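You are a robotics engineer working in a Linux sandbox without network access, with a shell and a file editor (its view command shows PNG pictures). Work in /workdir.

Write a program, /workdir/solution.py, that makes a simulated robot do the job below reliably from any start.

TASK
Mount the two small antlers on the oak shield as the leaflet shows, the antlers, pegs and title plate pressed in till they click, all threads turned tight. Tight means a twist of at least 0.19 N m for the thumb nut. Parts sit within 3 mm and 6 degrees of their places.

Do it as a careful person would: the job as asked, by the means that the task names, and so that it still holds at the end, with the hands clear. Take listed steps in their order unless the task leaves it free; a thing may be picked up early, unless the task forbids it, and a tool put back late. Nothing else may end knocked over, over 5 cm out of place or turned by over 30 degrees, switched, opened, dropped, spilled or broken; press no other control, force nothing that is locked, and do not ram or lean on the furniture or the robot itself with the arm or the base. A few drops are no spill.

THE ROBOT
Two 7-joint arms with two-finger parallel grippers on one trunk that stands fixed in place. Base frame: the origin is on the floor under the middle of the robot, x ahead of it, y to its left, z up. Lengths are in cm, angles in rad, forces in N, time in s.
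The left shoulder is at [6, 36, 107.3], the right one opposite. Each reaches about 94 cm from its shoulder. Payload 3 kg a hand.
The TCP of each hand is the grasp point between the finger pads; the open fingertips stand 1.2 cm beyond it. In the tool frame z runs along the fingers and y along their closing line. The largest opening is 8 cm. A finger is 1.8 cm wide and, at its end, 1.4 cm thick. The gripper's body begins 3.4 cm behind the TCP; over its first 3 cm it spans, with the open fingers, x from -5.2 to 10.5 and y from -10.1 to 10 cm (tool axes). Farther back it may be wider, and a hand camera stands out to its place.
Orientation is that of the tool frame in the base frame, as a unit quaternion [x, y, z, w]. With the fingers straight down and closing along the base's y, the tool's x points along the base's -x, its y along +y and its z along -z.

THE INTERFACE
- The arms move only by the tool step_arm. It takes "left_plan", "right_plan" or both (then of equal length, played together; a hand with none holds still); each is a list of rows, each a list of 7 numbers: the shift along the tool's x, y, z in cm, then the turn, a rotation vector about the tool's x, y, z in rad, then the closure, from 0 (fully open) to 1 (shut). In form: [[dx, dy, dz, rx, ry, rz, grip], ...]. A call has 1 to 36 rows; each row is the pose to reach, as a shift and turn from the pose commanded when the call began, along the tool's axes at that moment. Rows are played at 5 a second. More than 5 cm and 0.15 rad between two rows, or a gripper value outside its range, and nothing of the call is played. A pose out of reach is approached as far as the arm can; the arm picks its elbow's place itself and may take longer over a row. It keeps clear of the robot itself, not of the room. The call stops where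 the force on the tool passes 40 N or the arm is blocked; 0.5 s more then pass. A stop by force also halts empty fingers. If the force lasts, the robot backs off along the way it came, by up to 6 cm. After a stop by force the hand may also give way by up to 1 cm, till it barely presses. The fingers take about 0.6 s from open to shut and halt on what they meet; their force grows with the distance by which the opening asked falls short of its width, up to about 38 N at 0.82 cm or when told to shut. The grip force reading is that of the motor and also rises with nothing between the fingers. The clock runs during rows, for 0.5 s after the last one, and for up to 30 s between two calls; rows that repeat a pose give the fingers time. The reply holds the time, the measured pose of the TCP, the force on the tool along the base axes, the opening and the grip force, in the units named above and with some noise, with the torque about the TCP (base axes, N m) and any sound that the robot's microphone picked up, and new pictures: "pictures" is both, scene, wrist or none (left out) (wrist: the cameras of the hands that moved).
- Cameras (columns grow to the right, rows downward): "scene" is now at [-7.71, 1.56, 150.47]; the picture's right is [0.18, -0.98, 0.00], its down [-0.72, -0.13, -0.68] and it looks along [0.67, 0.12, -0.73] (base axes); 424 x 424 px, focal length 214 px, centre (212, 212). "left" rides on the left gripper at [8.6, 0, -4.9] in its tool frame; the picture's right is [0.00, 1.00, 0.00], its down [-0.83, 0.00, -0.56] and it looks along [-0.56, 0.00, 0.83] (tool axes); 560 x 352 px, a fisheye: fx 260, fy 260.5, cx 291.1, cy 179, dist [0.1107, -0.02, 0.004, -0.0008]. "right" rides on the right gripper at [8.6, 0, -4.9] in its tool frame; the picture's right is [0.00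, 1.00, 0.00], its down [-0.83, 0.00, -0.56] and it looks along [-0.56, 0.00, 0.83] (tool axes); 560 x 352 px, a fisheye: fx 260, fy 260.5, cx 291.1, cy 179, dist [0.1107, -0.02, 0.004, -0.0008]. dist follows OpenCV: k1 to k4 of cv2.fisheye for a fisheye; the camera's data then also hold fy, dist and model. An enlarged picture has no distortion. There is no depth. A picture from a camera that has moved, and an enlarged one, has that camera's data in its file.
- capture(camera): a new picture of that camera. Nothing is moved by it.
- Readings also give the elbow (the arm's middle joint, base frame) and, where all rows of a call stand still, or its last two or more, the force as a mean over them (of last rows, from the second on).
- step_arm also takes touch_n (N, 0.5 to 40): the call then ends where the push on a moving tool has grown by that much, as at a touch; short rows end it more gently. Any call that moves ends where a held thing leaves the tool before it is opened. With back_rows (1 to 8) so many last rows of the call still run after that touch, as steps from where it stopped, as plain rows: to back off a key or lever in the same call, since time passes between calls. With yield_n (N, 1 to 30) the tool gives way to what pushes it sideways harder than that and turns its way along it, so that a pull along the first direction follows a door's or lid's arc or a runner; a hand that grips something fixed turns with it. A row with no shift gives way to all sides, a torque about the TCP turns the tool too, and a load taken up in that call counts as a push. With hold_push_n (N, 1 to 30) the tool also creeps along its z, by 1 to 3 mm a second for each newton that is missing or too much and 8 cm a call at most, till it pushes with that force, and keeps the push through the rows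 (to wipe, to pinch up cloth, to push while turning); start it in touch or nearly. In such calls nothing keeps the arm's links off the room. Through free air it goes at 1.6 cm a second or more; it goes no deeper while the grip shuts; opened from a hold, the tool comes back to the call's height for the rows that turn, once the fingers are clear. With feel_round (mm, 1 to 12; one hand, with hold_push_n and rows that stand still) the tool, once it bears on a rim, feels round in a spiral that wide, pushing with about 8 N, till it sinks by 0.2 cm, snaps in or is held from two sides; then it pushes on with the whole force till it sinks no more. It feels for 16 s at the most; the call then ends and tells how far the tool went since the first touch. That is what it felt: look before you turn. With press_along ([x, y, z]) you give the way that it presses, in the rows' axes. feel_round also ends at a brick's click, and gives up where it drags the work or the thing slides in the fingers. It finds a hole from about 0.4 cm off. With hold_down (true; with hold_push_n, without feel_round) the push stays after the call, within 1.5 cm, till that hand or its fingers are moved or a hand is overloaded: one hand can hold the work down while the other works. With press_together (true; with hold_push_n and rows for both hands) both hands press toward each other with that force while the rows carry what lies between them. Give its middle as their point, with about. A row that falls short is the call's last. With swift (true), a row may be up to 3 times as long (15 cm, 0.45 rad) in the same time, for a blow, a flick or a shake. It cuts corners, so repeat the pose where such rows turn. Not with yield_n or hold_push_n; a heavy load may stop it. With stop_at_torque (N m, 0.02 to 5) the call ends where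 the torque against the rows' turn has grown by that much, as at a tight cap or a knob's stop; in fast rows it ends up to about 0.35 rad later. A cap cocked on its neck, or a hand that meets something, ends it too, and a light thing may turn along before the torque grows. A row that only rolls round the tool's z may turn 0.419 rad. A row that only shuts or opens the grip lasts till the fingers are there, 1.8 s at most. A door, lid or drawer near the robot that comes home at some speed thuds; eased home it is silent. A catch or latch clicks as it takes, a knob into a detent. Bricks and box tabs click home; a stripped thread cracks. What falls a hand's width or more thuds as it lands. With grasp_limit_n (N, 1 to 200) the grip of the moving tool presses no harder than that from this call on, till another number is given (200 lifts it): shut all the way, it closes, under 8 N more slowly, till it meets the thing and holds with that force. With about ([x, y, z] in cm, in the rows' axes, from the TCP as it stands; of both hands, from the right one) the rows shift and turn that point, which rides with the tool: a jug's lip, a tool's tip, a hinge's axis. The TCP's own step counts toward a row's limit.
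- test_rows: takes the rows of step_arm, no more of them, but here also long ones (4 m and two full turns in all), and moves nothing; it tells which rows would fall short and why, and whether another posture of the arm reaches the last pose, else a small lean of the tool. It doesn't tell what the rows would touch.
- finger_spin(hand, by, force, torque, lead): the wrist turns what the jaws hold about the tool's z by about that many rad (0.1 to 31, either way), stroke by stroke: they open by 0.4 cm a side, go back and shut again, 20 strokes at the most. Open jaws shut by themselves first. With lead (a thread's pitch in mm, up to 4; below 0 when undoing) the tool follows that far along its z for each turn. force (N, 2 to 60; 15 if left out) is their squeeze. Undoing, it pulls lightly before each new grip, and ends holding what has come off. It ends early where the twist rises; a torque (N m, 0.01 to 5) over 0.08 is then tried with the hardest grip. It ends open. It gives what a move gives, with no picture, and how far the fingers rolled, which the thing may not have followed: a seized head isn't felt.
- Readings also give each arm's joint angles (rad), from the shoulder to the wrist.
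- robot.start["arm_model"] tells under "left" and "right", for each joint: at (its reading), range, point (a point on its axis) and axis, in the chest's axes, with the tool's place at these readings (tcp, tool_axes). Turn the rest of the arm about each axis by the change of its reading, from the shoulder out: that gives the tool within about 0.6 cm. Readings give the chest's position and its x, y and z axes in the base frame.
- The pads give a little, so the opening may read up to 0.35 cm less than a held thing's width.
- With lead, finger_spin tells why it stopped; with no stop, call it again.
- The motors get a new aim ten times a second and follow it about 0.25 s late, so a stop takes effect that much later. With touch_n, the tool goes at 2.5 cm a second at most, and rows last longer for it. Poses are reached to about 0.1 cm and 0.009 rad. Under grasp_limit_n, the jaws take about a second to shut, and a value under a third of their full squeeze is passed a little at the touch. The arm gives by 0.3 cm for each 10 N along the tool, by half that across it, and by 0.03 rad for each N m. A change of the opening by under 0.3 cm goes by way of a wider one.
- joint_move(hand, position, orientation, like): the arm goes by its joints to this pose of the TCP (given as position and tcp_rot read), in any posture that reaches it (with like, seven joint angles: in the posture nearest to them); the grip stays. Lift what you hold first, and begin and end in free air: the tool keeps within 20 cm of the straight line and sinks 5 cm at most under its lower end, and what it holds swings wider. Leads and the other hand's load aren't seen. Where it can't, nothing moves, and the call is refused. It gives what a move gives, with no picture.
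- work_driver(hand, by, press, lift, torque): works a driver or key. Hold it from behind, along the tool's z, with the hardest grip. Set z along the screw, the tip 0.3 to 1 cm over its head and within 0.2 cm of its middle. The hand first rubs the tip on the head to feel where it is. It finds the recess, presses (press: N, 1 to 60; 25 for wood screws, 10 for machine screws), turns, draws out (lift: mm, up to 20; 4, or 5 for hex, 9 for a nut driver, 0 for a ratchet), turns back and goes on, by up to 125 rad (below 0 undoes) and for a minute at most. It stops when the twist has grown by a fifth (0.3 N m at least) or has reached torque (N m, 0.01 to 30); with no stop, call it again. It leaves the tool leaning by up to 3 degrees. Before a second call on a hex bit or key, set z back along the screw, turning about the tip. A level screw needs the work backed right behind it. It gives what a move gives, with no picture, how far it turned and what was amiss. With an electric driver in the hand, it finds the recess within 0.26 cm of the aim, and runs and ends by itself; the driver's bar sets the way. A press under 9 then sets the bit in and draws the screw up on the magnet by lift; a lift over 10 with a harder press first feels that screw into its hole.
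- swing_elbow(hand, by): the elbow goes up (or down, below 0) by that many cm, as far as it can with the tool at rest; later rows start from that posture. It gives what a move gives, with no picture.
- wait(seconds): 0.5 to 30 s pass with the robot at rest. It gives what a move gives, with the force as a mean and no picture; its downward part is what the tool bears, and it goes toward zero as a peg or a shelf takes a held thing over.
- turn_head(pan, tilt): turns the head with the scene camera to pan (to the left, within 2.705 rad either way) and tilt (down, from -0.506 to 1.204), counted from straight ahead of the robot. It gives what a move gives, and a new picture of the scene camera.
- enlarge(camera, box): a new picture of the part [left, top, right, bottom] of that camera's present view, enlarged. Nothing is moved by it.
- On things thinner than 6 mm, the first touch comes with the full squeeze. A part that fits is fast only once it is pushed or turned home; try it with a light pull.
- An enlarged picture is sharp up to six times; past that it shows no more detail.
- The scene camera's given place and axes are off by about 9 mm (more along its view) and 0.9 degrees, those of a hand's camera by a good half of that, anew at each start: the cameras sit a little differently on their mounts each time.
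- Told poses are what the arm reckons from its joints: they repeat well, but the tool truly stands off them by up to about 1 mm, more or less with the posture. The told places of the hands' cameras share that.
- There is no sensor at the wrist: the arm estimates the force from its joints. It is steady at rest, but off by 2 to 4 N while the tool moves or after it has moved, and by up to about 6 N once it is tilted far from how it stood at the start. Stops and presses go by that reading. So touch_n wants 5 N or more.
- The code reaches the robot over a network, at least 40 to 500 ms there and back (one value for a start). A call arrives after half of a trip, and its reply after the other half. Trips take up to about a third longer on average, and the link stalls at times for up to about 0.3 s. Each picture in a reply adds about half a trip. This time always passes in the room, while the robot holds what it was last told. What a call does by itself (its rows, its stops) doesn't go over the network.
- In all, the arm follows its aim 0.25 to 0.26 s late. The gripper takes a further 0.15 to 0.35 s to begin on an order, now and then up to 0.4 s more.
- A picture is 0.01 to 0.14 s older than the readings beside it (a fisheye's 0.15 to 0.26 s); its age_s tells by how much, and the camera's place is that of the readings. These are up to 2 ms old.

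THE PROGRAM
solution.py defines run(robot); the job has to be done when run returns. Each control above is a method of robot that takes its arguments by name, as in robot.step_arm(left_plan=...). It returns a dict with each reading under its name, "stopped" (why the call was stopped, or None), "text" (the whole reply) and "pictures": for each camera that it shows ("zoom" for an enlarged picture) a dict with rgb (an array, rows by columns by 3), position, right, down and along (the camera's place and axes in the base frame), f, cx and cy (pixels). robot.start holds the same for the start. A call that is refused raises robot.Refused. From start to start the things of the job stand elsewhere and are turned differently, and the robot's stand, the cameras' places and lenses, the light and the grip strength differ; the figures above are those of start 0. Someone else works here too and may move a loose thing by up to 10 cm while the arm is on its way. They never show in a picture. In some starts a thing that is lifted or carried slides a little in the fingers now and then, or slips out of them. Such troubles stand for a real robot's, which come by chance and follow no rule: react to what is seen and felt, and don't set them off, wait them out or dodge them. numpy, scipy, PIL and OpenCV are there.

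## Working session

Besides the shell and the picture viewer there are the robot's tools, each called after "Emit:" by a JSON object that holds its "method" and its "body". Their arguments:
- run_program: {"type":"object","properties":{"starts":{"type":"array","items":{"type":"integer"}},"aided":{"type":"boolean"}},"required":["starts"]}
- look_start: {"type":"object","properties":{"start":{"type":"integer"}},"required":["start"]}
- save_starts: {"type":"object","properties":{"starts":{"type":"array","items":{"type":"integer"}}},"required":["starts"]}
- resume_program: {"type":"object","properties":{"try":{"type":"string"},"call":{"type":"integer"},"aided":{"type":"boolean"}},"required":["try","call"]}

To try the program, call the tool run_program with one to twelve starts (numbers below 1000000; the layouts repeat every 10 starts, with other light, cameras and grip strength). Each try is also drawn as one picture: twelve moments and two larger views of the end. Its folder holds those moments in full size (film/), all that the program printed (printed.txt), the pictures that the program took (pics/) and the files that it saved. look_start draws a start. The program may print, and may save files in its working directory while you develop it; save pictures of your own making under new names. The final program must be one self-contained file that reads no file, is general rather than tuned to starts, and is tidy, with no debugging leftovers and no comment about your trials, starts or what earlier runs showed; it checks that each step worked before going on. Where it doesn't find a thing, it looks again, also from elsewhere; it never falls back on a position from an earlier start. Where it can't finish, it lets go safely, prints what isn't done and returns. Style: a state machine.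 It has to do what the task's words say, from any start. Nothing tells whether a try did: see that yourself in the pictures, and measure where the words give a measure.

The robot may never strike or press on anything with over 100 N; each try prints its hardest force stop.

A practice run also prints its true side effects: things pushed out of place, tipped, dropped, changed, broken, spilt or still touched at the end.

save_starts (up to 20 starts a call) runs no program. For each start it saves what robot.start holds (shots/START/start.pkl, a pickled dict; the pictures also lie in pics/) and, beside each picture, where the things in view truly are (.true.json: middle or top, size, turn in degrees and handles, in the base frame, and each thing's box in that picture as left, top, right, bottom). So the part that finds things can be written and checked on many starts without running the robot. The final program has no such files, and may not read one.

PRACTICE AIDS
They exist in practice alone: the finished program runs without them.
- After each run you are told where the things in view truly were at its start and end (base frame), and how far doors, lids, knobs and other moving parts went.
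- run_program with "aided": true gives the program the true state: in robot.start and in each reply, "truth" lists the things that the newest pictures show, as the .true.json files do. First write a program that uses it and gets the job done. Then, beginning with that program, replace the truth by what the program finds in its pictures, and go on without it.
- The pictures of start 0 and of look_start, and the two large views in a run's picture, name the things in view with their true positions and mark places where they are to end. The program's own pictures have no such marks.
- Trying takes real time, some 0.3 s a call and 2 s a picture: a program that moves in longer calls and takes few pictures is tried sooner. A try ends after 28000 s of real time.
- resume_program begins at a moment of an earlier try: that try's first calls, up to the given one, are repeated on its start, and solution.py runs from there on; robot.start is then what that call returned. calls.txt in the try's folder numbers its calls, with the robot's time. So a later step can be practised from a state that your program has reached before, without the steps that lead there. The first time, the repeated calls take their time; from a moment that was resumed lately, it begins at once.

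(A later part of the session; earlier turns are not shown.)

```bash
cd /workdir/dev; cat s2_shapes.py s2b_kit.py
```

```text
# ---------------------------------------------------------------- shapes

def circle(r, x=0.0, y=0.0, n=32):
    a = np.arange(n) * 2 * np.pi / n
    return np.c_[x + r * np.cos(a), y + r * np.sin(a)]


def oblong(a, b, r=0.0, x=0.0, y=0.0):
    """Outline of a rectangle with half sides a and b and corners of radius r."""
    points = []
    for k, (sx, sy) in enumerate([(1, 1), (-1, 1), (-1, -1), (1, -1)]):
        for t in (np.linspace(0, 1, 7) if r else [0.5]):
            angle = (k + t) * np.pi / 2
            points.append((x + sx * (a - r) + r * np.cos(angle), y + sy * (b - r) + r * np.sin(angle)))
    return np.array(points)


def along(outline, step, least=20):
    """Evenly spread points on a closed outline, and the directions there."""
    a = np.asarray(outline, float)
    d = np.roll(a, -1, 0) - a
    length = norm(d, axis=1)
    ends = np.cumsum(length)
    n = max(least, int(ends[-1] / step))
    s = (np.arange(n) + 0.5) * ends[-1] / n
    k = np.searchsorted(ends, s)
    return a[k] + d[k] * (1 - (ends[k] - s) / length[k])[:, None], unit(d[k])


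def grid(low, high, step):
    return np.stack(np.meshgrid(*[np.arange(a, b, step) for a, b in zip(low, high)], indexing='ij'), -1)


def spread(rows, n):
    """At most n of the rows, evenly taken."""
    return rows if len(rows) <= n else rows[(np.arange(n) * 0.618034 % 1 * len(rows)).astype(int)]


def level(points, z):
    points = np.reshape(points, (-1, 2))
    return np.c_[points, np.full(len(points), float(z))]


class Shape:
    """What a kind of thing looks like and what room it takes, in its own frame."""

    def __init__(self, colour=None, turns=1):
        self.colour = colour
        self.turns = turns                  # how many turns about its z look alike; 0 if it is round
        self.edges = np.zeros((0, 13))      # point, tangent, both faces' normals, weight
        self.rings = np.zeros((0, 9))       # middle, axis, radius, slope, weight
        self.balls = np.zeros((0, 4))       # solid spheres, which hide its own edges behind them
        self.pieces = []                    # surface points of its convex pieces
        self.openings = []                  # outlines of the holes that one sees through
        self.ups = [UP]                     # its directions that can point up when it lies, the usual one first

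    @cached_property
    def body(self):
        return np.vstack(self.pieces)

    @cached_property
    def middle(self):
        return (self.body.min(0) + self.body.max(0)) / 2

    @cached_property
    def radius(self):
        return float(norm(self.body - self.middle, axis=1).max())

    @cached_property
    def hulls(self):
        """The corners and the bounding planes of each piece."""
        hulls = [ConvexHull(piece) for piece in self.pieces]
        return [(h.points[h.vertices], np.unique(h.equations.round(3), axis=0)) for h in hulls]

    def rim(self, outline, z, face=1, weight=1.0, step=0.3):
        """The upper (face 1) or lower (face -1) edge of an upright wall."""
        p, t = along(outline, step)
        n = len(p)
        rows = np.c_[level(p, z), level(t, 0), np.tile(UP * face, (n, 1)),
                     level(t[:, ::-1] * [1, -1], 0), np.full(n, weight)]
        self.edges = np.vstack([self.edges, rows])

    def hole(self, outline, z, weight=1.0, step=0.15, face=1):
        self.rim(outline[::-1], z, face, weight, step)

    def line(self, a, b, first, second, weight=1.0, n=16):
        a, b = np.array(a, float), np.array(b, float)
        p = a + np.linspace(0.06, 0.94, n)[:, None] * (b - a)
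        self.edges = np.vstack([self.edges, np.c_[p, np.tile(np.r_[unit(b - a), first, second, weight], (n, 1))]])

    def prism(self, outline, low, high, step=0.7):
        wall = np.vstack([along(outline, step, 8)[0], outline[::1 + len(outline) // 20]])
        cap = [p for p in grid(wall.min(0) + step, wall.max(0), 1.4 * step).reshape(-1, 2)
               if cv2.pointPolygonTest(outline.astype(np.float32), tuple(map(float, p)), False) > 0]
        levels = np.linspace(low, high, 2 + int((high - low) / step))
        self.pieces.append(np.vstack([level(wall, z) for z in levels] + [level(cap, high)]))

    def lathe(self, profile, x=0.0, y=0.0, weight=1.0, step=0.15):
        """The side of an upright turned shape with a profile of (height, radius)."""
        for (z0, r0), (z1, r1) in zip(profile[:-1], profile[1:]):
            n = int(round((z1 - z0) / step))
            for t in (np.arange(n) + 0.5) / max(n, 1):
                row = [x, y, z0 + t * (z1 - z0), 0, 0, 1, r0 + t * (r1 - r0), (r1 - r0) / (z1 - z0), weight]
                self.rings = np.vstack([self.rings, row])

    def tube(self, knots, weight=1.0, each=6):
        """A smooth tapering tube through knots of (x, y, z, radius)."""
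        spline = CubicSpline(np.arange(len(knots)), np.asarray(knots, float))
        s = np.linspace(0, len(knots) - 1, each * (len(knots) - 1) + 1)
        p, d = spline(s), spline(s, 1)
        speed = norm(d[:, :3], axis=1)
        self.rings = np.vstack([self.rings, np.c_[p[:, :3], unit(d[:, :3]), p[:, 3], d[:, 3] / speed,
                                                  np.full(len(s), weight)]])
        self.balls = np.vstack([self.balls, p])
        for k in range(0, len(s) - 1, each):
            self.pieces.append(np.vstack([q[:3] + q[3] * level(circle(1, n=8), 0) @ swing(UP, unit(t[:3])).T
                                          for q, t in zip(p[k:k + each + 1:2], d[k::2])]))

    def contour(self, eye):
        """Points and tangents of the edges seen from eye, with weights that are 0 where hidden."""
        e, r = self.edges, self.rings
        view = unit(eye - e[:, :3])
        seen = np.maximum((view * e[:, 6:9]).sum(1), (view * e[:, 9:12]).sum(1)) > 0.06
        points, tangents, weights = [e[:, :3]], [e[:, 3:6]], [e[:, 12] * seen]
        w = eye - r[:, :3]
        height = (w * r[:, 3:6]).sum(1)
        across = w - height[:, None] * r[:, 3:6]
        cos = (r[:, 6] + r[:, 7] * height) / np.maximum(norm(across, axis=1), 1e-6)
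        seen, cos = np.abs(cos) < 0.97, np.clip(cos, -1, 1)[:, None]
        u = unit(across)
        for side in (-1, 1):
            out = cos * u + side * np.sqrt(1 - cos ** 2) * np.cross(r[:, 3:6], u)
            p = r[:, :3] + r[:, 6:7] * out
            points.append(p)
            tangents.append(unit(np.cross(out - r[:, 7:8] * r[:, 3:6], eye - p)))
            weights.append(r[:, 8] * seen)
        points, tangents, weights = np.vstack(points), np.vstack(tangents), np.concatenate(weights)
        if len(self.balls):
            to = self.balls[:, :3] - eye
            rays = points - eye
            far = norm(rays, axis=1, keepdims=True)
            depth = (rays / far) @ to.T
            miss = (to ** 2).sum(1) - depth ** 2 + np.maximum(depth - far, 0) ** 2
            weights = weights * ~(miss < (0.9 * self.balls[:, 3]) ** 2).any(1)
        return points, tangents, weights

    def pierce(self, points, rays, margin=0.0):
        """The shares of their lengths at which rays from the points enter and leave it; 1 and 0 if they miss."""
        first, last = np.ones(len(points)), np.zeros(len(points))
        t = np.clip(((self.middle - points) * rays).sum(1) / (rays ** 2).sum(1), 0, 1)
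        near = np.flatnonzero(norm(points + t[:, None] * rays - self.middle, axis=1) < self.radius + margin)
        for _, planes in self.hulls if len(near) else ():
            rate = rays[near] @ planes[:, :3].T + 1e-9
            cut = (margin - planes[:, 3] - points[near] @ planes[:, :3].T) / rate
            enter, leave = np.where(rate < 0, cut, 0).max(1), np.where(rate > 0, cut, 1).min(1)
            hit = enter < leave
            first[near[hit]] = np.minimum(first[near[hit]], enter[hit])
            last[near[hit]] = np.maximum(last[near[hit]], leave[hit])
        return first, last

    def hides(self, T, points, eye, margin):
        """Which of the points it hides from eye when it stands at T."""
        first, last = self.pierce(apply(inv(T), points), (eye - points) @ T[:3, :3], margin)
        return first < last

    def heights(self, T, xy, margin=0.0):
        """The heights of its underside and its top over places xy; high and low where it is not."""
        low, tall = -20.0, 200.0
        first, last = self.pierce(apply(inv(T), level(xy, low)), np.tile(tall * T[2, :3], (len(xy), 1)), margin)
        return low + tall * first, low + tall * last

    def alike(self, T):
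        """The poses that look the same as T."""
        n = self.turns or 24
        return [T @ flat(0, 0, 0, 2 * np.pi * k / n) for k in range(n)]

    def apart(self, A, B, top=np.inf):
        """How far its points, up to the height top, lie apart between two poses, as far as one can tell."""
        points = spread(self.body[self.body[:, 2] < top], 12)
        return min(norm(apply(A, points) - apply(T, points), axis=1).max() for T in self.alike(B))

    def resting(self, up):
        """Its pose on a support at height 0 when its own direction up points upward."""
        R = swing(unit(up), UP) if up[2] > -0.999 else DOWN
        return frame((0, 0, -(self.body @ R[2]).min()), R)

    def stencil(self, T):
        """Points on its top with the height of its underside there, and points just beside it."""
        body = apply(T, self.body)
        low, high = body.min(0)[:2] - 1.3, body.max(0)[:2] + 1.3
        xy = grid(low, high, 0.15)
        under, top = (h.reshape(xy.shape[:2]) for h in self.heights(T, xy.reshape(-1, 2)))
        mask = top > under
        for outline in self.openings if T[2, 2] ** 2 > 0.9 else ():
            outline = apply(T, outline)[:, :2]
            mask &= norm(xy - outline.mean(0), axis=2) > norm(outline[0] - outline.mean(0))
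        away, nearest = distance_transform_edt(~mask, 0.15, return_indices=True)
        inner = np.dstack([xy, top, under])[distance_transform_edt(mask, 0.15) > 0.25]
        outer = np.dstack([xy, maximum_filter(top, 5)[tuple(nearest)]])[(away > 0.45) & (away < 0.8)]
        return spread(inner, 70), spread(outer, 50)
# ---------------------------------------------------------------- the kit, in cm

TABLE = 74.0
FACE = 2.0
STUDS = [(-6.2, 6.3), (6.2, 6.3)]
STUD_TOP = 7.0
THREAD = 0.6        # how far a nut has to be screwed down
PEG_HOLES = [(-6.2, -3.7), (6.2, -3.7), (0.0, -7.2)]
PLATE_HOLES = [(-2.8, 0.0), (2.8, 0.0)]
BOSSES = [(-2.25, 0.0), (2.25, 0.0)]
SHIELD_HALF = [(0, -11.7), (4.1, -10.3), (7.5, -8.0), (9.9, -4.8), (11.15, -1.0), (11.45, 4.0),
               (11.45, 10.2), (9.5, 12.0), (4.0, 12.9), (0, 13.2)]
PEG_PROFILE = [(0.0, 0.48), (1.2, 0.48), (1.21, 0.9), (1.8, 0.9), (2.25, 0.63), (4.1, 0.66),
               (4.6, 1.2), (5.4, 1.2), (5.65, 0.95), (5.8, 0.4)]
BEAM = [(0.03, 0.03, 1.0, 1.22), (0.18, 0.26, 1.88, 1.11), (0.92, 1.05, 3.36, 1.04), (2.65, 2.59, 4.79, 0.97),
        (4.99, 4.78, 5.73, 0.92), (7.22, 8.51, 6.6, 0.72), (6.87, 12.02, 7.78, 0.4), (6.14, 13.52, 8.54, 0.17)]
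TINE = [(4.29, 6.57, 6.31, 0.62), (3.57, 8.26, 6.68, 0.46), (2.67, 10.12, 6.93, 0.2)]
BROW = [(0.93, 2.76, 4.43, 0.52), (0.53, 3.96, 4.75, 0.37), (0.09, 5.1, 4.89, 0.19)]
TENON = (0.48, 1.85)
LETTERING = np.array([[' .:+#'.index(shade) for shade in row] for row in (     # on the plate, in cells of 1 by 1.5 mm
    '  .......  ...    ..   ....                              ',
    ' .++:::+#+:#++++:++::::+#+:. .+++#::++..:.:+:...:++::.   ',
    ' .##:..+#::##+#+:+#+:..:#:.   +#+#+:#+....+#:   .###+.   ',
    ' .##:..+#::####+.::++:.:#:    +#:+#:##:...+#:   .####+.  ',
    ' .++...:+::++:++:::::..:+:.  .:+:++.:++::..::::.:++::+:  ',
    '                  ..                                     ')], np.float32)

GRAIN = np.array([      # how the walnut's streaks at the block's +x end differ from those at its -x end, every 2 mm
    0.54, -0.5, 0.4, 0.79, -0.55, -1.34, -0.56, 0.36, 0.11, 0.21, 0.03, -0.06, 0.48, 0.39, 0.71, 0.06, -1.15, 0.08])


def make_shield():
    s = Shape('oak')
    outline = np.array(SHIELD_HALF + [(-x, y) for x, y in SHIELD_HALF[-2:0:-1]])
    s.rim(outline, FACE, step=0.4)
    s.rim(outline, 0.0, -1, 0.3, 0.8)
    for x, y in PEG_HOLES:
        s.hole(circle(0.52, x, y), FACE)
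    for x, y in PLATE_HOLES:
        s.hole(circle(0.26, x, y), FACE, 0.6)
    s.prism(outline, 0, FACE, 1.0)
    for x, y in STUDS:
        s.lathe([(FACE + 0.2, 0.3), (STUD_TOP - 0.1, 0.3)], x, y, 0.7, 0.2)
        s.prism(circle(0.3, x, y, 8), FACE, STUD_TOP)
    return s


def make_sheet(colour, a, b, r, thick, windows=()):
    s = Shape(colour, 2)
    outline = oblong(a, b, r)
    s.rim(outline, thick)
    s.rim(outline, 0.0, -1, 0.4, 0.5)
    for x, _ in STUDS:
        s.hole(circle(0.355, x), thick, 2.0, 0.08)
    for x, _ in windows:
        s.hole(circle(1.13, x), thick, 1.0, 0.2)
    s.prism(outline, 0, thick)
    return s


def make_block():
    s = Shape('walnut', 2)
    outline = oblong(8.08, 2.48, 1.65)
    s.rim(outline, 2.36, 1, 0.6)
    s.rim(outline, 0.15, -1, 0.3, 0.5)
    for x, _ in STUDS:
        s.hole(circle(0.35, x), 2.4, 2.0, 0.08)
    for x, _ in BOSSES:
        s.hole(oblong(0.52, 0.52, 0, x), 3.55, 2.0, 0.12)
        s.prism(circle(1.05, x), 2.4, 3.55)
    s.prism(outline, 0, 2.4)
    s.ups += [(0, 1, 0), (0, -1, 0), -UP]
    return s


def make_ring(colour, outer, inner, thick):
    s = Shape(colour, 0)
    s.rim(circle(outer, n=64), thick, step=0.12)
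    s.rim(circle(outer, n=64), 0.0, -1, 0.25, 0.15)
    s.hole(circle(inner, n=48), thick, step=0.1)
    s.prism(circle(outer), 0, thick)
    s.openings.append(level(circle(inner), thick))
    return s


def make_nut():
    s = Shape('brass', 0)
    s.rim(circle(1.17, n=64), 1.6, step=0.12)
    s.rim(circle(1.2, n=64), 0.62, -1, 0.6, 0.15)
    s.hole(circle(0.3), 1.6, 1.5, 0.07)
    s.lathe([(0.65, 1.21), (1.5, 1.21)], weight=0.6)
    s.prism(circle(1.22), 0.6, 1.6)
    s.prism(circle(0.7), 0, 0.6)
    s.ups += [(0.77, 0, 0.64), (1, 0, 0), -UP]
    return s


def make_plate():
    s = Shape('gilt', 2)
    s.rim(oblong(3.59, 1.19), 1.7, step=0.12)
    s.prism(oblong(3.6, 1.2), 1.2, 1.7)
    for x, _ in PLATE_HOLES:
        s.prism(circle(0.22, x, 0, 8), 0, 1.2)
    s.ups += [(0, 0.775, 0.632), (0, -0.775, 0.632), -UP]
    return s


def make_peg():
    s = Shape('walnut', 0)
    s.lathe(PEG_PROFILE, step=0.1)
    s.rim(circle(0.48), 0.0, -1, 0.3, 0.1)
    s.rim(circle(0.9), 1.2, -1, 1.5, 0.1)
    s.rim(circle(1.2), 4.6, -1, 0.6, 0.2)
    s.rim(circle(1.17), 5.5, 1, 0.2, 0.2)
    s.balls = np.array([(0, 0, z, r) for z, r in ((1.7, 0.75), (2.3, 0.63), (2.9, 0.64), (3.5, 0.65), (4.1, 0.7))]
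                       + [(x, y, 5.0, 0.55) for x, y in circle(0.62, n=12)]
                       + [(x, y, 1.5, 0.32) for x, y in circle(0.58, n=14)] + [(0, 0, 5.0, 0.85)])
    for r, low, high in ((0.48, 0, 1.2), (0.9, 1.2, 2.0), (0.66, 2.0, 4.4), (1.2, 4.4, 5.7)):
        s.prism(circle(r, n=12), low, high)
    s.ups += [(0.996, 0, 0.088)]
    return s


def make_antler(side, tines):
    """side is 1 for the antler that spreads toward its own +x, -1 for its mirror image."""
    s = Shape('bone')
    for knots in [BEAM] + tines:
        s.tube(np.array(knots) * [side, 1, 1, 1])
    h, length = TENON
    sides = [np.array(n, float) for n in ((1, 0, 0), (0, 1, 0), (-1, 0, 0), (0, -1, 0))]
    for a, b in zip(sides, sides[1:] + sides[:1]):
        corner = h * (a + b)
        s.line(corner - length * UP, corner, a, b, 2.0, 20)
        s.line(corner - length * UP, h * (a - b) - length * UP, a, -UP, 2.0, 10)
    burr = circle(1.47, n=48)
    out = level(unit(burr), 0)
    s.edges = np.vstack([s.edges, np.c_[level(burr, 0.25), np.cross(UP, out), unit(out - 2 * UP), unit(out + 0.7 * UP),
                                        np.ones(len(burr))]])
    s.balls = np.vstack([s.balls, [(x, y, 0.35, 0.38) for x, y in circle(1.05, n=20)], [(0, 0, 0.6, 0.7)]])
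    s.prism(oblong(h, h), -length, 0)
    s.prism(circle(1.5), 0, 0.6)
    s.ups = [(x * side, y, z) for x, y, z in ((0.305, -0.657, 0.69), (0.68, -0.6, 0.43), (0.38, 0.17, -0.91),
                                              (-0.05, 0.55, -0.83), (-0.74, 0.67, -0.03))]
    return s


def make_board():
    s = Shape('pine')
    outline = oblong(12.5, 5.5, 0.4)
    s.rim(outline, 1.6, step=0.4)
    s.rim(outline, 0.0, -1, 0.3, 0.8)
    for x, r in ((-9.5, 0.57), (-4.0, 0.57), (1.5, 0.57), (5.0, 0.33), (10.6, 0.33)):
        s.hole(circle(r, x, 3.0), 1.6)
    s.prism(outline, 0, 1.6)
    s.prism(oblong(12.0, 0.7, 0, 0, -2.8), 1.6, 2.3)
    return s


def make_tray():
    s = Shape('pine', 2)
    s.rim(oblong(10.0, 7.5), 0.4, step=0.4)
    s.prism(oblong(10.0, 7.5), 0, 0.4)
    for x in (-4.5, 4.5):
        s.rim(oblong(0.4, 7.5, 0, x), 1.6, 1, 0.5)
        s.prism(oblong(0.4, 7.5, 0, x), 0.4, 1.6)
    return s


SHAPES = {
    'shield': make_shield(), 'board': make_board(), 'tray': make_tray(),
    'pad': make_sheet('felt', 9.3, 3.0, 2.05, 0.5), 'cover': make_sheet('oak', 8.1, 2.5, 1.65, 0.4, BOSSES),
    'block': make_block(), 'washer': make_ring('steel', 1.25, 0.335, 0.4),
    'collar': make_ring('brass', 1.74, 1.11, 0.6), 'nut': make_nut(), 'plate': make_plate(), 'peg': make_peg(),
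    'forked antler': make_antler(-1, [TINE]), 'three-point antler': make_antler(1, [TINE, BROW]),
}
```

```bash
cd /workdir/dev; cat s3_vision.py; cat ed.py
```

```text
# ---------------------------------------------------------------- pictures

MOUNT = frame((8.59, 0.0, -4.86), rot(y=-0.5974) @ rot(z=np.pi / 2))
TINTS = np.array([[1, 0, -1], [-0.5, 1, -0.5], [1 / 3, 1 / 3, 1 / 3]], np.float32)
COLOURS = {     # warmth, greenness and lightness against those of the table: their middle and their spread
    'table': ((0.0, 0.0, -0.1), (0.08, 0.04, 0.4)),
    'oak': ((1.17, 0.08, 0.0), (0.16, 0.05, 0.4)),
    'felt': ((0.18, 0.32, -0.4), (0.12, 0.07, 0.35)),
    'walnut': ((0.8, -0.03, -0.6), (0.25, 0.05, 0.35)),
    'steel': ((0.35, -0.01, 0.5), (0.12, 0.04, 0.35)),
    'brass': ((1.5, 0.35, -0.1), (0.35, 0.11, 0.55)),
    'gilt': ((1.17, 0.23, 0.15), (0.22, 0.06, 0.4)),
    'bone': ((0.52, 0.03, 0.2), (0.17, 0.04, 0.35)),
    'pine': ((0.73, 0.02, 0.15), (0.1, 0.035, 0.35)),
}
OPPONENT = np.array([[0.33, 0.33, 0.33], [0.7, 0.0, -0.7], [-0.6, 1.2, -0.6]], np.float32)


def make_finger():
    """The finger on the tool's +y side, with its pad at y = 0."""
    s = Shape()
    for half, section in ((0.9, ((0.0, -0.6), (0.0, 1.2), (1.3, 1.2), (1.4, -0.6))),
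                          (1.05, ((0.6, -0.6), (1.4, -0.6), (1.3, -2.0), (2.6, -2.0), (1.1, -3.5), (2.6, -3.5)))):
        s.pieces.append(np.array([(x, y, z) for x in np.linspace(-half, half, 3) for y, z in section]))
    return s


def make_seams():
    """Where the dark pads meet the pale fingers of the open hand."""
    s = Shape()
    for side in (1, -1):
        s.line((0.87, side * 4.937, -0.62), (0.87, side * 4.937, 0.45), UP, UP, n=8)
        s.line((0.65, side * 4.71, -0.82), (-0.65, side * 4.71, -0.82), UP, UP, n=8)
    return s.edges


FINGER, SEAMS = make_finger(), make_seams()


def fingers(tool, width):
    return [(FINGER, tool @ flat(0, 0, 0, turn) @ flat(0, width / 2, 0)) for turn in (0, np.pi)]


class Camera:
    """What is learnt about a hand's camera."""

    def __init__(self):
        self.fix = np.eye(4)        # how it sits on its mount
        self.rise = 0.0             # how much higher its hand stands than the arm tells
        self.table = None           # the table's colour as it sees it


class View:
    """One picture of a hand's camera."""

    def __init__(self, picture, camera, width, load=()):
        self.camera, self.width, self.rgb = camera, width, picture['rgb']
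        self.load = load            # (shape, pose in the tool's frame) of what the hand holds
        axes = np.array([picture['right'], picture['down'], picture['along']], float).T
        self.told = frame(picture['position'], Rotation.from_matrix(axes).as_matrix())
        self.f = np.array([picture['f'], picture.get('fy', picture['f'])])
        self.centre = np.array([picture['cx'], picture['cy']]) - 0.5
        self.dist = picture.get('dist')
        self.size = np.array(self.rgb.shape[1::-1])
        self.feat = cv2.GaussianBlur(self.rgb.astype(np.float32) @ OPPONENT.T, (0, 0), 0.8)
        grain = self.feat - cv2.GaussianBlur(self.feat, (0, 0), 2.0)
        self.noise = float(np.median(norm(grain, axis=2)))
        self.cache = {}

    @property
    def pose(self):
        return shifted(self.told, self.camera.rise * UP) @ self.camera.fix

    @property
    def tool(self):
        return shifted(self.told, self.camera.rise * UP) @ inv(MOUNT)

    def project(self, points, pose=None):
        return lens(apply(inv(self.pose if pose is None else pose), points), self.f, self.centre, self.dist)

    def scale(self, point):
        """Pixels for each cm at this point."""
        return self.f[0] / norm(point - self.pose[:3, 3])

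    def within(self, uv, margin=3):
        return (uv > margin).all(-1) & (uv < self.size - 1 - margin).all(-1)

    def pick(self, image, uv):
        q = np.clip(np.rint(uv), 0, self.size - 1).astype(int)
        return image[q[..., 1], q[..., 0]]

    def hand(self):
        return fingers(self.tool, self.width) + [(shape, self.tool @ T) for shape, T in self.load]

    def shows(self, points, covers=(), margin=0.1):
        """Which points lie in the picture, behind neither the hand nor the (shape, pose) pairs in covers."""
        shown = self.within(self.project(points), 5)
        for shape, T in self.hand() + list(covers):
            shown[shown] = ~shape.hides(T, points[shown], self.pose[:3, 3], margin)
        return shown

    def skyline(self, covers):
        """For each pixel, the height at which its ray meets the hand or the covers at the earliest."""
        sky = np.zeros(self.size[::-1], np.float32)
        pieces = [apply(T, corners) for shape, T in self.hand() + list(covers) for corners, _ in shape.hulls]
        for points in sorted(pieces, key=lambda points: points[:, 2].max()):
            own = apply(inv(self.pose), points)
            own = own[own[:, 2] > 0.3]
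            if len(own) > 2:
                uv = np.clip(lens(own, self.f, self.centre, self.dist), -3000, 3000)
                cv2.fillConvexPoly(sky, cv2.convexHull(np.rint(uv).astype(np.int32)), float(points[:, 2].max()))
        return cv2.dilate(sky, np.ones((3, 3)))

    @cached_property
    def tint(self):
        return np.log(cv2.GaussianBlur(self.rgb.astype(np.float32), (0, 0), 1.0) + 4) @ TINTS.T

    def likeness(self, colour):
        """How well each pixel has this colour, from 0 to 1."""
        middle, spread_ = np.array(COLOURS[colour], np.float32)
        off = (((self.tint - self.camera.table - middle) / spread_) ** 2).sum(2)
        return 1 / (1 + (off / 5) ** 3)

    def slopes(self, blur):
        """Products of the colour gradients, relative to the brightness, at this blur."""
        blur = round(2 ** (round(2 * np.log2(max(blur, 0.7))) / 2), 2)
        if blur not in self.cache:
            smooth = cv2.GaussianBlur(self.feat, (0, 0), blur)
            gain = np.hypot(blur, 1.2) * 2.5 / (smooth[..., :1] + 8)
            gy, gx = (g * gain for g in np.gradient(smooth, axis=(0, 1)))
            self.cache[blur] = np.stack([(gx * gx).sum(2), (gx * gy).sum(2), (gy * gy).sum(2)], -1)
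        return self.cache[blur]

    def find_edges(self, uv, normal, reach):
        """How far along each normal the nearest strong edge lies, and how much to trust it."""
        s = np.arange(-np.ceil(reach) - 1.5, np.ceil(reach) + 1.6, 0.5)
        tangent = normal[:, ::-1] * [1, -1]
        profile = 0
        for side in (-1.5, 0.0, 1.5):
            q = ((uv + side * tangent)[:, None] + s[None, :, None] * normal[:, None]).astype(np.float32)
            profile = profile + cv2.remap(self.feat, q[..., 0], q[..., 1], cv2.INTER_LINEAR,
                                          borderMode=cv2.BORDER_REPLICATE) / 3
        slope = norm(profile[:, 4:] - profile[:, :-4], axis=2)
        s = s[2:-2]
        peak = (slope[:, 1:-1] >= slope[:, :-2]) & (slope[:, 1:-1] > slope[:, 2:])
        k = 1 + np.argmax(slope[:, 1:-1] * peak * np.exp(-(s[1:-1] / reach) ** 2), 1)
        i = np.arange(len(uv))
        a, b, c = slope[i, k - 1], slope[i, k], slope[i, k + 1]
        offset = s[k] + 0.25 * np.clip((a - c) / np.minimum(a - 2 * b + c, -1e-6), -1, 1)
        floor = 2.0 * self.noise + 0.02 * profile[..., 0].mean(1)
        return offset, np.clip(b / floor - 0.8, 0, 1) * peak[i, k - 1]


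def lens(v, f, centre, dist):
    """Pixels of points given in a camera's own frame."""
    if dist is None:
        return v[..., :2] / np.maximum(v[..., 2:], 1e-3) * f + centre
    r = np.maximum(norm(v[..., :2], axis=-1, keepdims=True), 1e-9)
    a = np.minimum(np.arctan2(r, v[..., 2:]), 1.6)
    a2 = a * a
    return v[..., :2] / r * a * (1 + a2 * (dist[0] + a2 * (dist[1] + a2 * (dist[2] + a2 * dist[3])))) * f + centre


class Sight:
    """The edges that one view shows of a shape, which sits at offset on a thing that stands at T."""

    def __init__(self, view, shape, T, covers, offset=np.eye(4)):
        self.view, self.shape, self.offset = view, shape, offset
        own, _, weights = shape.contour(apply(inv(T @ offset), view.pose[:3, 3]))
        self.shown = view.shows(apply(T @ offset, own), covers)
        self.share = (weights * self.shown).sum() / max(weights.sum(), 1e-9)

    def place(self, T, pivot):
        """Works out the edges' pixels and normals, and how they move with a twist about pivot."""
        view, T = self.view, T @ self.offset
        own, tangents, weights = self.shape.contour(apply(inv(T), view.pose[:3, 3]))
        points = apply(T, own)
        uv = view.project(points)
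        self.keep = keep = (weights > 0) & self.shown & view.within(uv)
        points, self.own, self.uv, self.weight = points[keep], own[keep], uv[keep], weights[keep]
        moves = [tangents[keep] @ T[:3, :3].T] + [np.tile(a, (len(points), 1)) for a in pivot[:3, :3].T]
        moves += [np.cross(a, points - pivot[:3, 3]) for a in pivot[:3, :3].T]
        motion = np.moveaxis(view.project(points + 1e-3 * np.array(moves)) - self.uv, 0, -1) * 1e3
        self.normal, self.motion = unit(motion[..., 0])[:, ::-1] * [1, -1], motion[..., 1:]
        return len(points)


def moved(T, pivot, x):
    return pivot @ twist(x) @ inv(pivot) @ T


def search(sights, T, pivot, span, step):
    """The pose on a grid of twists about pivot whose edges lie best on those of the pictures."""
    arm = np.abs(apply(inv(pivot) @ T, sights[0].shape.body)).max(0)
    lever = np.r_[1, 1, 1, np.hypot(arm[1], arm[2]), np.hypot(arm[0], arm[2]), np.hypot(arm[0], arm[1])]
    while np.prod(2 * np.ceil(span * lever / step) + 1) > 6000:
        step *= 1.15
    grid = np.stack(np.meshgrid(*[np.linspace(-s, s, 2 * int(np.ceil(s * k / step)) + 1)
                                  for s, k in zip(span, lever)]), -1).reshape(-1, 6)
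    score, total = np.zeros(len(grid)), 1e-9
    for sight in sights:
        some = slice(None, None, 1 + sight.place(T, pivot) // 220)
        view, n, w = sight.view, sight.normal[some], sight.weight[some]
        uv = sight.uv[some] + np.moveaxis(sight.motion[some] @ grid.T, -1, 0)
        j = view.pick(view.slopes(0.45 * step * view.scale(T[:3, 3])), uv)
        strength = np.sqrt(np.maximum((j * np.c_[n[:, 0] ** 2, 2 * n[:, 0] * n[:, 1], n[:, 1] ** 2]).sum(2), 0))
        score += (strength / (strength + 0.2)) @ w
        total += w.sum()
    score = score / total - 0.01 * ((grid / np.maximum(span, 1e-9)) ** 2).sum(1)
    return moved(T, pivot, grid[np.argmax(score)]), step


class Fit:
    """A pose, the share of the visible edges that agree with it, and the share that is visible."""

    def __init__(self, pose, sights):
        self.pose, self.sights = pose, sights
        agree = sum((s.weight * s.trust)[np.abs(s.miss) < max(1.5, 0.035 * s.view.scale(pose[:3, 3]))].sum()
                    for s in sights)
        self.match = agree / max(sum(s.weight.sum() for s in sights), 1e-9)
        self.seen = max((s.share for s in sights), default=0.0)


def refine(sights, T, pivot, sigma, prior, reach):
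    """Least squares on the edges; sigma is how far each part of the twist from prior is trusted."""
    sigma = np.maximum(np.asarray(sigma, float), 1e-4)
    change = inv(pivot) @ T @ inv(prior) @ pivot
    x = np.r_[change[:3, 3], rotvec(change[:3, :3])]
    for shrink in (1.0, 1.0, 0.7, 0.5, 0.35, 0.25, 0.2, 0.2):
        sights = [s for s in sights if s.place(T, pivot)]
        rows = [np.zeros((0, 9))]
        for s in sights:
            pixels = max(2.5, shrink * reach * s.view.scale(T[:3, 3]))
            s.miss, s.trust = s.view.find_edges(s.uv, s.normal, pixels)
            rows.append(np.c_[np.einsum('na,nak->nk', s.normal, s.motion), s.miss, s.weight * s.trust,
                              np.full(len(s.uv), pixels)])
        rows = np.vstack(rows)
        A, b, weight, dx = rows[:, :6], rows[:, 6], rows[:, 7], np.zeros(6)
        for k in range(5):
            w = 0.1 * weight / (1 + ((b - A @ dx) / (rows[:, 8] * (0.6 if k < 2 else 0.3))) ** 2)
            dx = np.linalg.solve((A.T * w) @ A + np.diag(sigma ** -2), (A.T * w) @ b - x / sigma ** 2)
        x += dx
        T = moved(prior, pivot, x)
    return Fit(T, sights)


def fit(shape, T, views, span, sigma, pivot=None, covers=(), step=0.2, riders=()):
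    """Finds a shape's pose near T: on a grid of twists about pivot within span first, then finely.

    riders are (shape, offset) pairs that move with it, and whose edges count as its own.
    """
    members = [(shape, np.eye(4)), *riders]

    def sighted(pose):
        hiding = [(own, pose @ offset) for own, offset in members]
        sights = [Sight(view, own, pose, [*covers, *hiding[:k], *hiding[k + 1:]], offset)
                  for view in views for k, (own, offset) in enumerate(members)]
        return [sight for sight in sights if sight.share > 0.04]

    prior, span = T, np.array(span, float)
    pivot = frame(apply(T, shape.middle)) if pivot is None else pivot
    sights = sighted(T)
    while span.any() and sights:
        T, used = search(sights, T, pivot, span, step)
        span, sights = span * 0.35 * (used > 1.4 * step), sighted(T)
    return refine(sights, T, pivot, sigma, prior, step)


def calibrate(camera, sights, T, close_up):
    """Corrects the camera by sights of a flat thing at about T, and if close_up by the fingers; gives its pose."""
    seams = []
    for view in (s.view for s in sights if close_up and s.view.width > 7.9):
        uv, ahead = (view.project(apply(view.tool, SEAMS[:, :3] + step * SEAMS[:, 3:6])) for step in (0, 1e-3))
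        normal = unit(ahead - uv)[:, ::-1] * [1, -1]
        seams.append((view, uv, normal, *view.find_edges(uv, normal, 6.0)))

    def misses(x):
        rows = [x[:6] / [1, 1, 1, 0.02, 0.02, 0.02], x[6:7] / 0.1]
        for s in sights:
            pose = shifted(s.view.told, x[6] * UP) @ twist(x[:6])
            uv = s.view.project(apply(T @ flat(x[7], x[8], 0, x[9]), s.own), pose)
            rows.append(0.5 * (((uv - s.uv) * s.normal).sum(1) - s.miss) * np.sqrt(s.weight * s.trust))
        for view, uv, normal, miss, trust in seams:
            now = view.project(SEAMS[:, :3], MOUNT @ twist(x[:6]))
            rows.append(0.4 * (((now - uv) * normal).sum(1) - miss) * np.sqrt(trust))
        return np.concatenate(rows)

    x = least_squares(misses, np.zeros(10), loss='soft_l1', f_scale=0.5, x_scale='jac').x
    camera.fix, camera.rise = twist(x[:6]), x[6]
    return T @ flat(x[7], x[8], 0, x[9])


def read_lettering(view, T):
    """How much better the lettering reads if the plate stands at T than if it stands half a turn round."""
    cells = level(grid((-0.744, -3.14), (0.75, 3.15), 0.0125)[::-1, :, ::-1], 1.7)
    uv = view.project(apply(T, cells)).astype(np.float32).reshape(120, -1, 2)
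    face = -cv2.resize(cv2.remap(view.feat[..., 0], uv, None, cv2.INTER_LINEAR), (63, 10), interpolation=cv2.INTER_AREA)
    right, wrong = (cv2.matchTemplate(face, np.ascontiguousarray(text), cv2.TM_CCOEFF_NORMED).max()
                    for text in (LETTERING, LETTERING[::-1, ::-1]))
    return 3.0 * float(right - wrong) * min(1.0, view.scale(T[:3, 3]) / 12)


def read_grain(view, T):
    """How much better the streaks at its ends agree if the block stands at T than if it stands half a turn round."""
    cells = grid((-1.775, 4.2), (1.8, 7.3), 0.05)[..., ::-1]
    cells = level(cells[np.abs(cells[..., 0] - STUDS[1][0]) > 0.57], 2.4)
    scores, t = [], np.arange(len(GRAIN))
    for points in (apply(T, cells), apply(T, cells * [-1, -1, 1])):
        if not view.shows(spread(points, 40)).all():
            return 0.0
        rgb = cv2.remap(view.rgb, view.project(points).astype(np.float32)[:, None], None, cv2.INTER_LINEAR)
        profile = np.log(np.maximum((rgb @ [1, 0, -0.8]).reshape(len(t), -1).mean(1), 1))
        profile -= np.polyval(np.polyfit(t, profile, 2), t)
        scores.append(GRAIN @ profile / np.hypot(norm(profile), 0.03))
    return (scores[0] - scores[1]) * np.clip((view.scale(T[:3, 3]) - 6.5) / 3, 0, 1)


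READERS = {'plate': read_lettering, 'block': read_grain}    # the antlers catch in the block only one way round
def sub(p,*pairs):
    s=open(p).read()
    for a,b in pairs:
        assert s.count(a)==1,(p,a,s.count(a))
        s=s.replace(a,b)
    open(p,'w').write(s)
def cut(p,a,b,new):
    s=open(p).read(); i=s.index(a); j=s.index(b,i) if b else len(s)
    open(p,'w').write(s[:i]+new+s[j:])
```

```bash
cd /workdir/dev; timeout 500 python3 t17.py block 0.3 2>&1 | cut -c1-420
```

```text
block 358 0.0
   [0. 0. 1.] (82, 52) l seat c0.4 G[-0.   0.   1.6] 0s
   [0. 0. 1.] (76, -24) r relay c7.1 G[-0.4  0.   2.4] 0s | -> [0. 0. 1.] [80.  5.] lean 19 | l seat c1.8 G[-0.2  0.   2. ] 0s
   [0 1 0] (82, 52) l hand c10.4 G[-5.1  1.1  1.2] 3s | at [67. -6. 85.] leans 48 48 G[0.1 0.  1.6] | r hand c11.2 G[0.1 0.  1.6] 5s | at [65.  0. 91.] leans 69 69 G[-4.6  0.   1.2] | l hand c6.5 G[-4.6  0.   1.2] 2s | at [69.  8. 87.] leans 70 70 G[0.1 0.  1.6] | r hand c11.2 G[0.1 0.  1.6] 5s | at [69.  8. 92.] leans 70 70 G[-4.6  0.   1.2] | l hand c6.5 G[-4.6  0.   1.2] 2s | at [69.  8. 87.] leans 70 70 G[0.1 0. 
   [0 1 0] (76, -24) r hand c8.9 G[-4.8  0.4  1.2] 0s | at [ 70. -10.  84.] leans 48 48 G[0.3 0.  2.4] | l seat c0.6 G[0.3 0.  2.4] 0s
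   [ 0 -1  0] (82, 52) l hand c10.2 G[-0.2 -0.4  1.2] 3s | at [65. -6. 84.] leans 49 49 G[4.8 0.  1.6] | r hand c11.0 G[4.8 0.  1.6] 5s | at [69. -1. 90.] leans 72 72 G[0.  0.  1.2] | l hand c8.6 G[0.  0.  1.2] 2s | at [69.  0. 88.] leans 82 82 G[-4.6  0.   1.6] | r hand c11.3 G[-4.6  0.   1.6] 5s | at [69. -0. 84.] leans 82 82 G[0.  0.  1.2] | l hand c8.6 G[0.  0.  1.2] 2s | at [69.  0. 88.] leans 82 82 G[-4.6  0.  
   [ 0 -1  0] (76, -24) r hand c8.9 G[-4.8 -0.4  1.2] 0s | at [ 63. -10.  84.] leans 48 48 G[0.3 0.  2.4] | l seat c0.6 G[0.3 0.  2.4] 0s
   [-0. -0. -1.] (82, 52) l hand c8.8 G[4.6 0.  1.2] 2s | at [68. -8. 91.] leans 80 80 G[0.1 0.  1.6] | r hand c11.1 G[0.1 0.  1.6] 5s | at [64.  8. 92.] leans 67 67 G[-4.6  0.   1.2] | l hand c6.5 G[-4.6  0.   1.2] 2s | at [69.  8. 87.] leans 70 70 G[0.1 0.  1.6] | r hand c11.2 G[0.1 0.  1.6] 5s | at [69.  8. 92.] leans 70 70 G[-4.6  0.   1.2] | l hand c6.5 G[-4.6  0.   1.2] 2s | at [69.  8. 87.] leans 70 70 G[0.1 0
   [-0. -0. -1.] (76, -24) r hand c7.1 G[4.6 0.  1.2] 0s | at [63.  8. 87.] leans 81 81 G[-0.1  0.   1.6] | l seat c0.4 G[-0.1  0.   1.6] 0s
```

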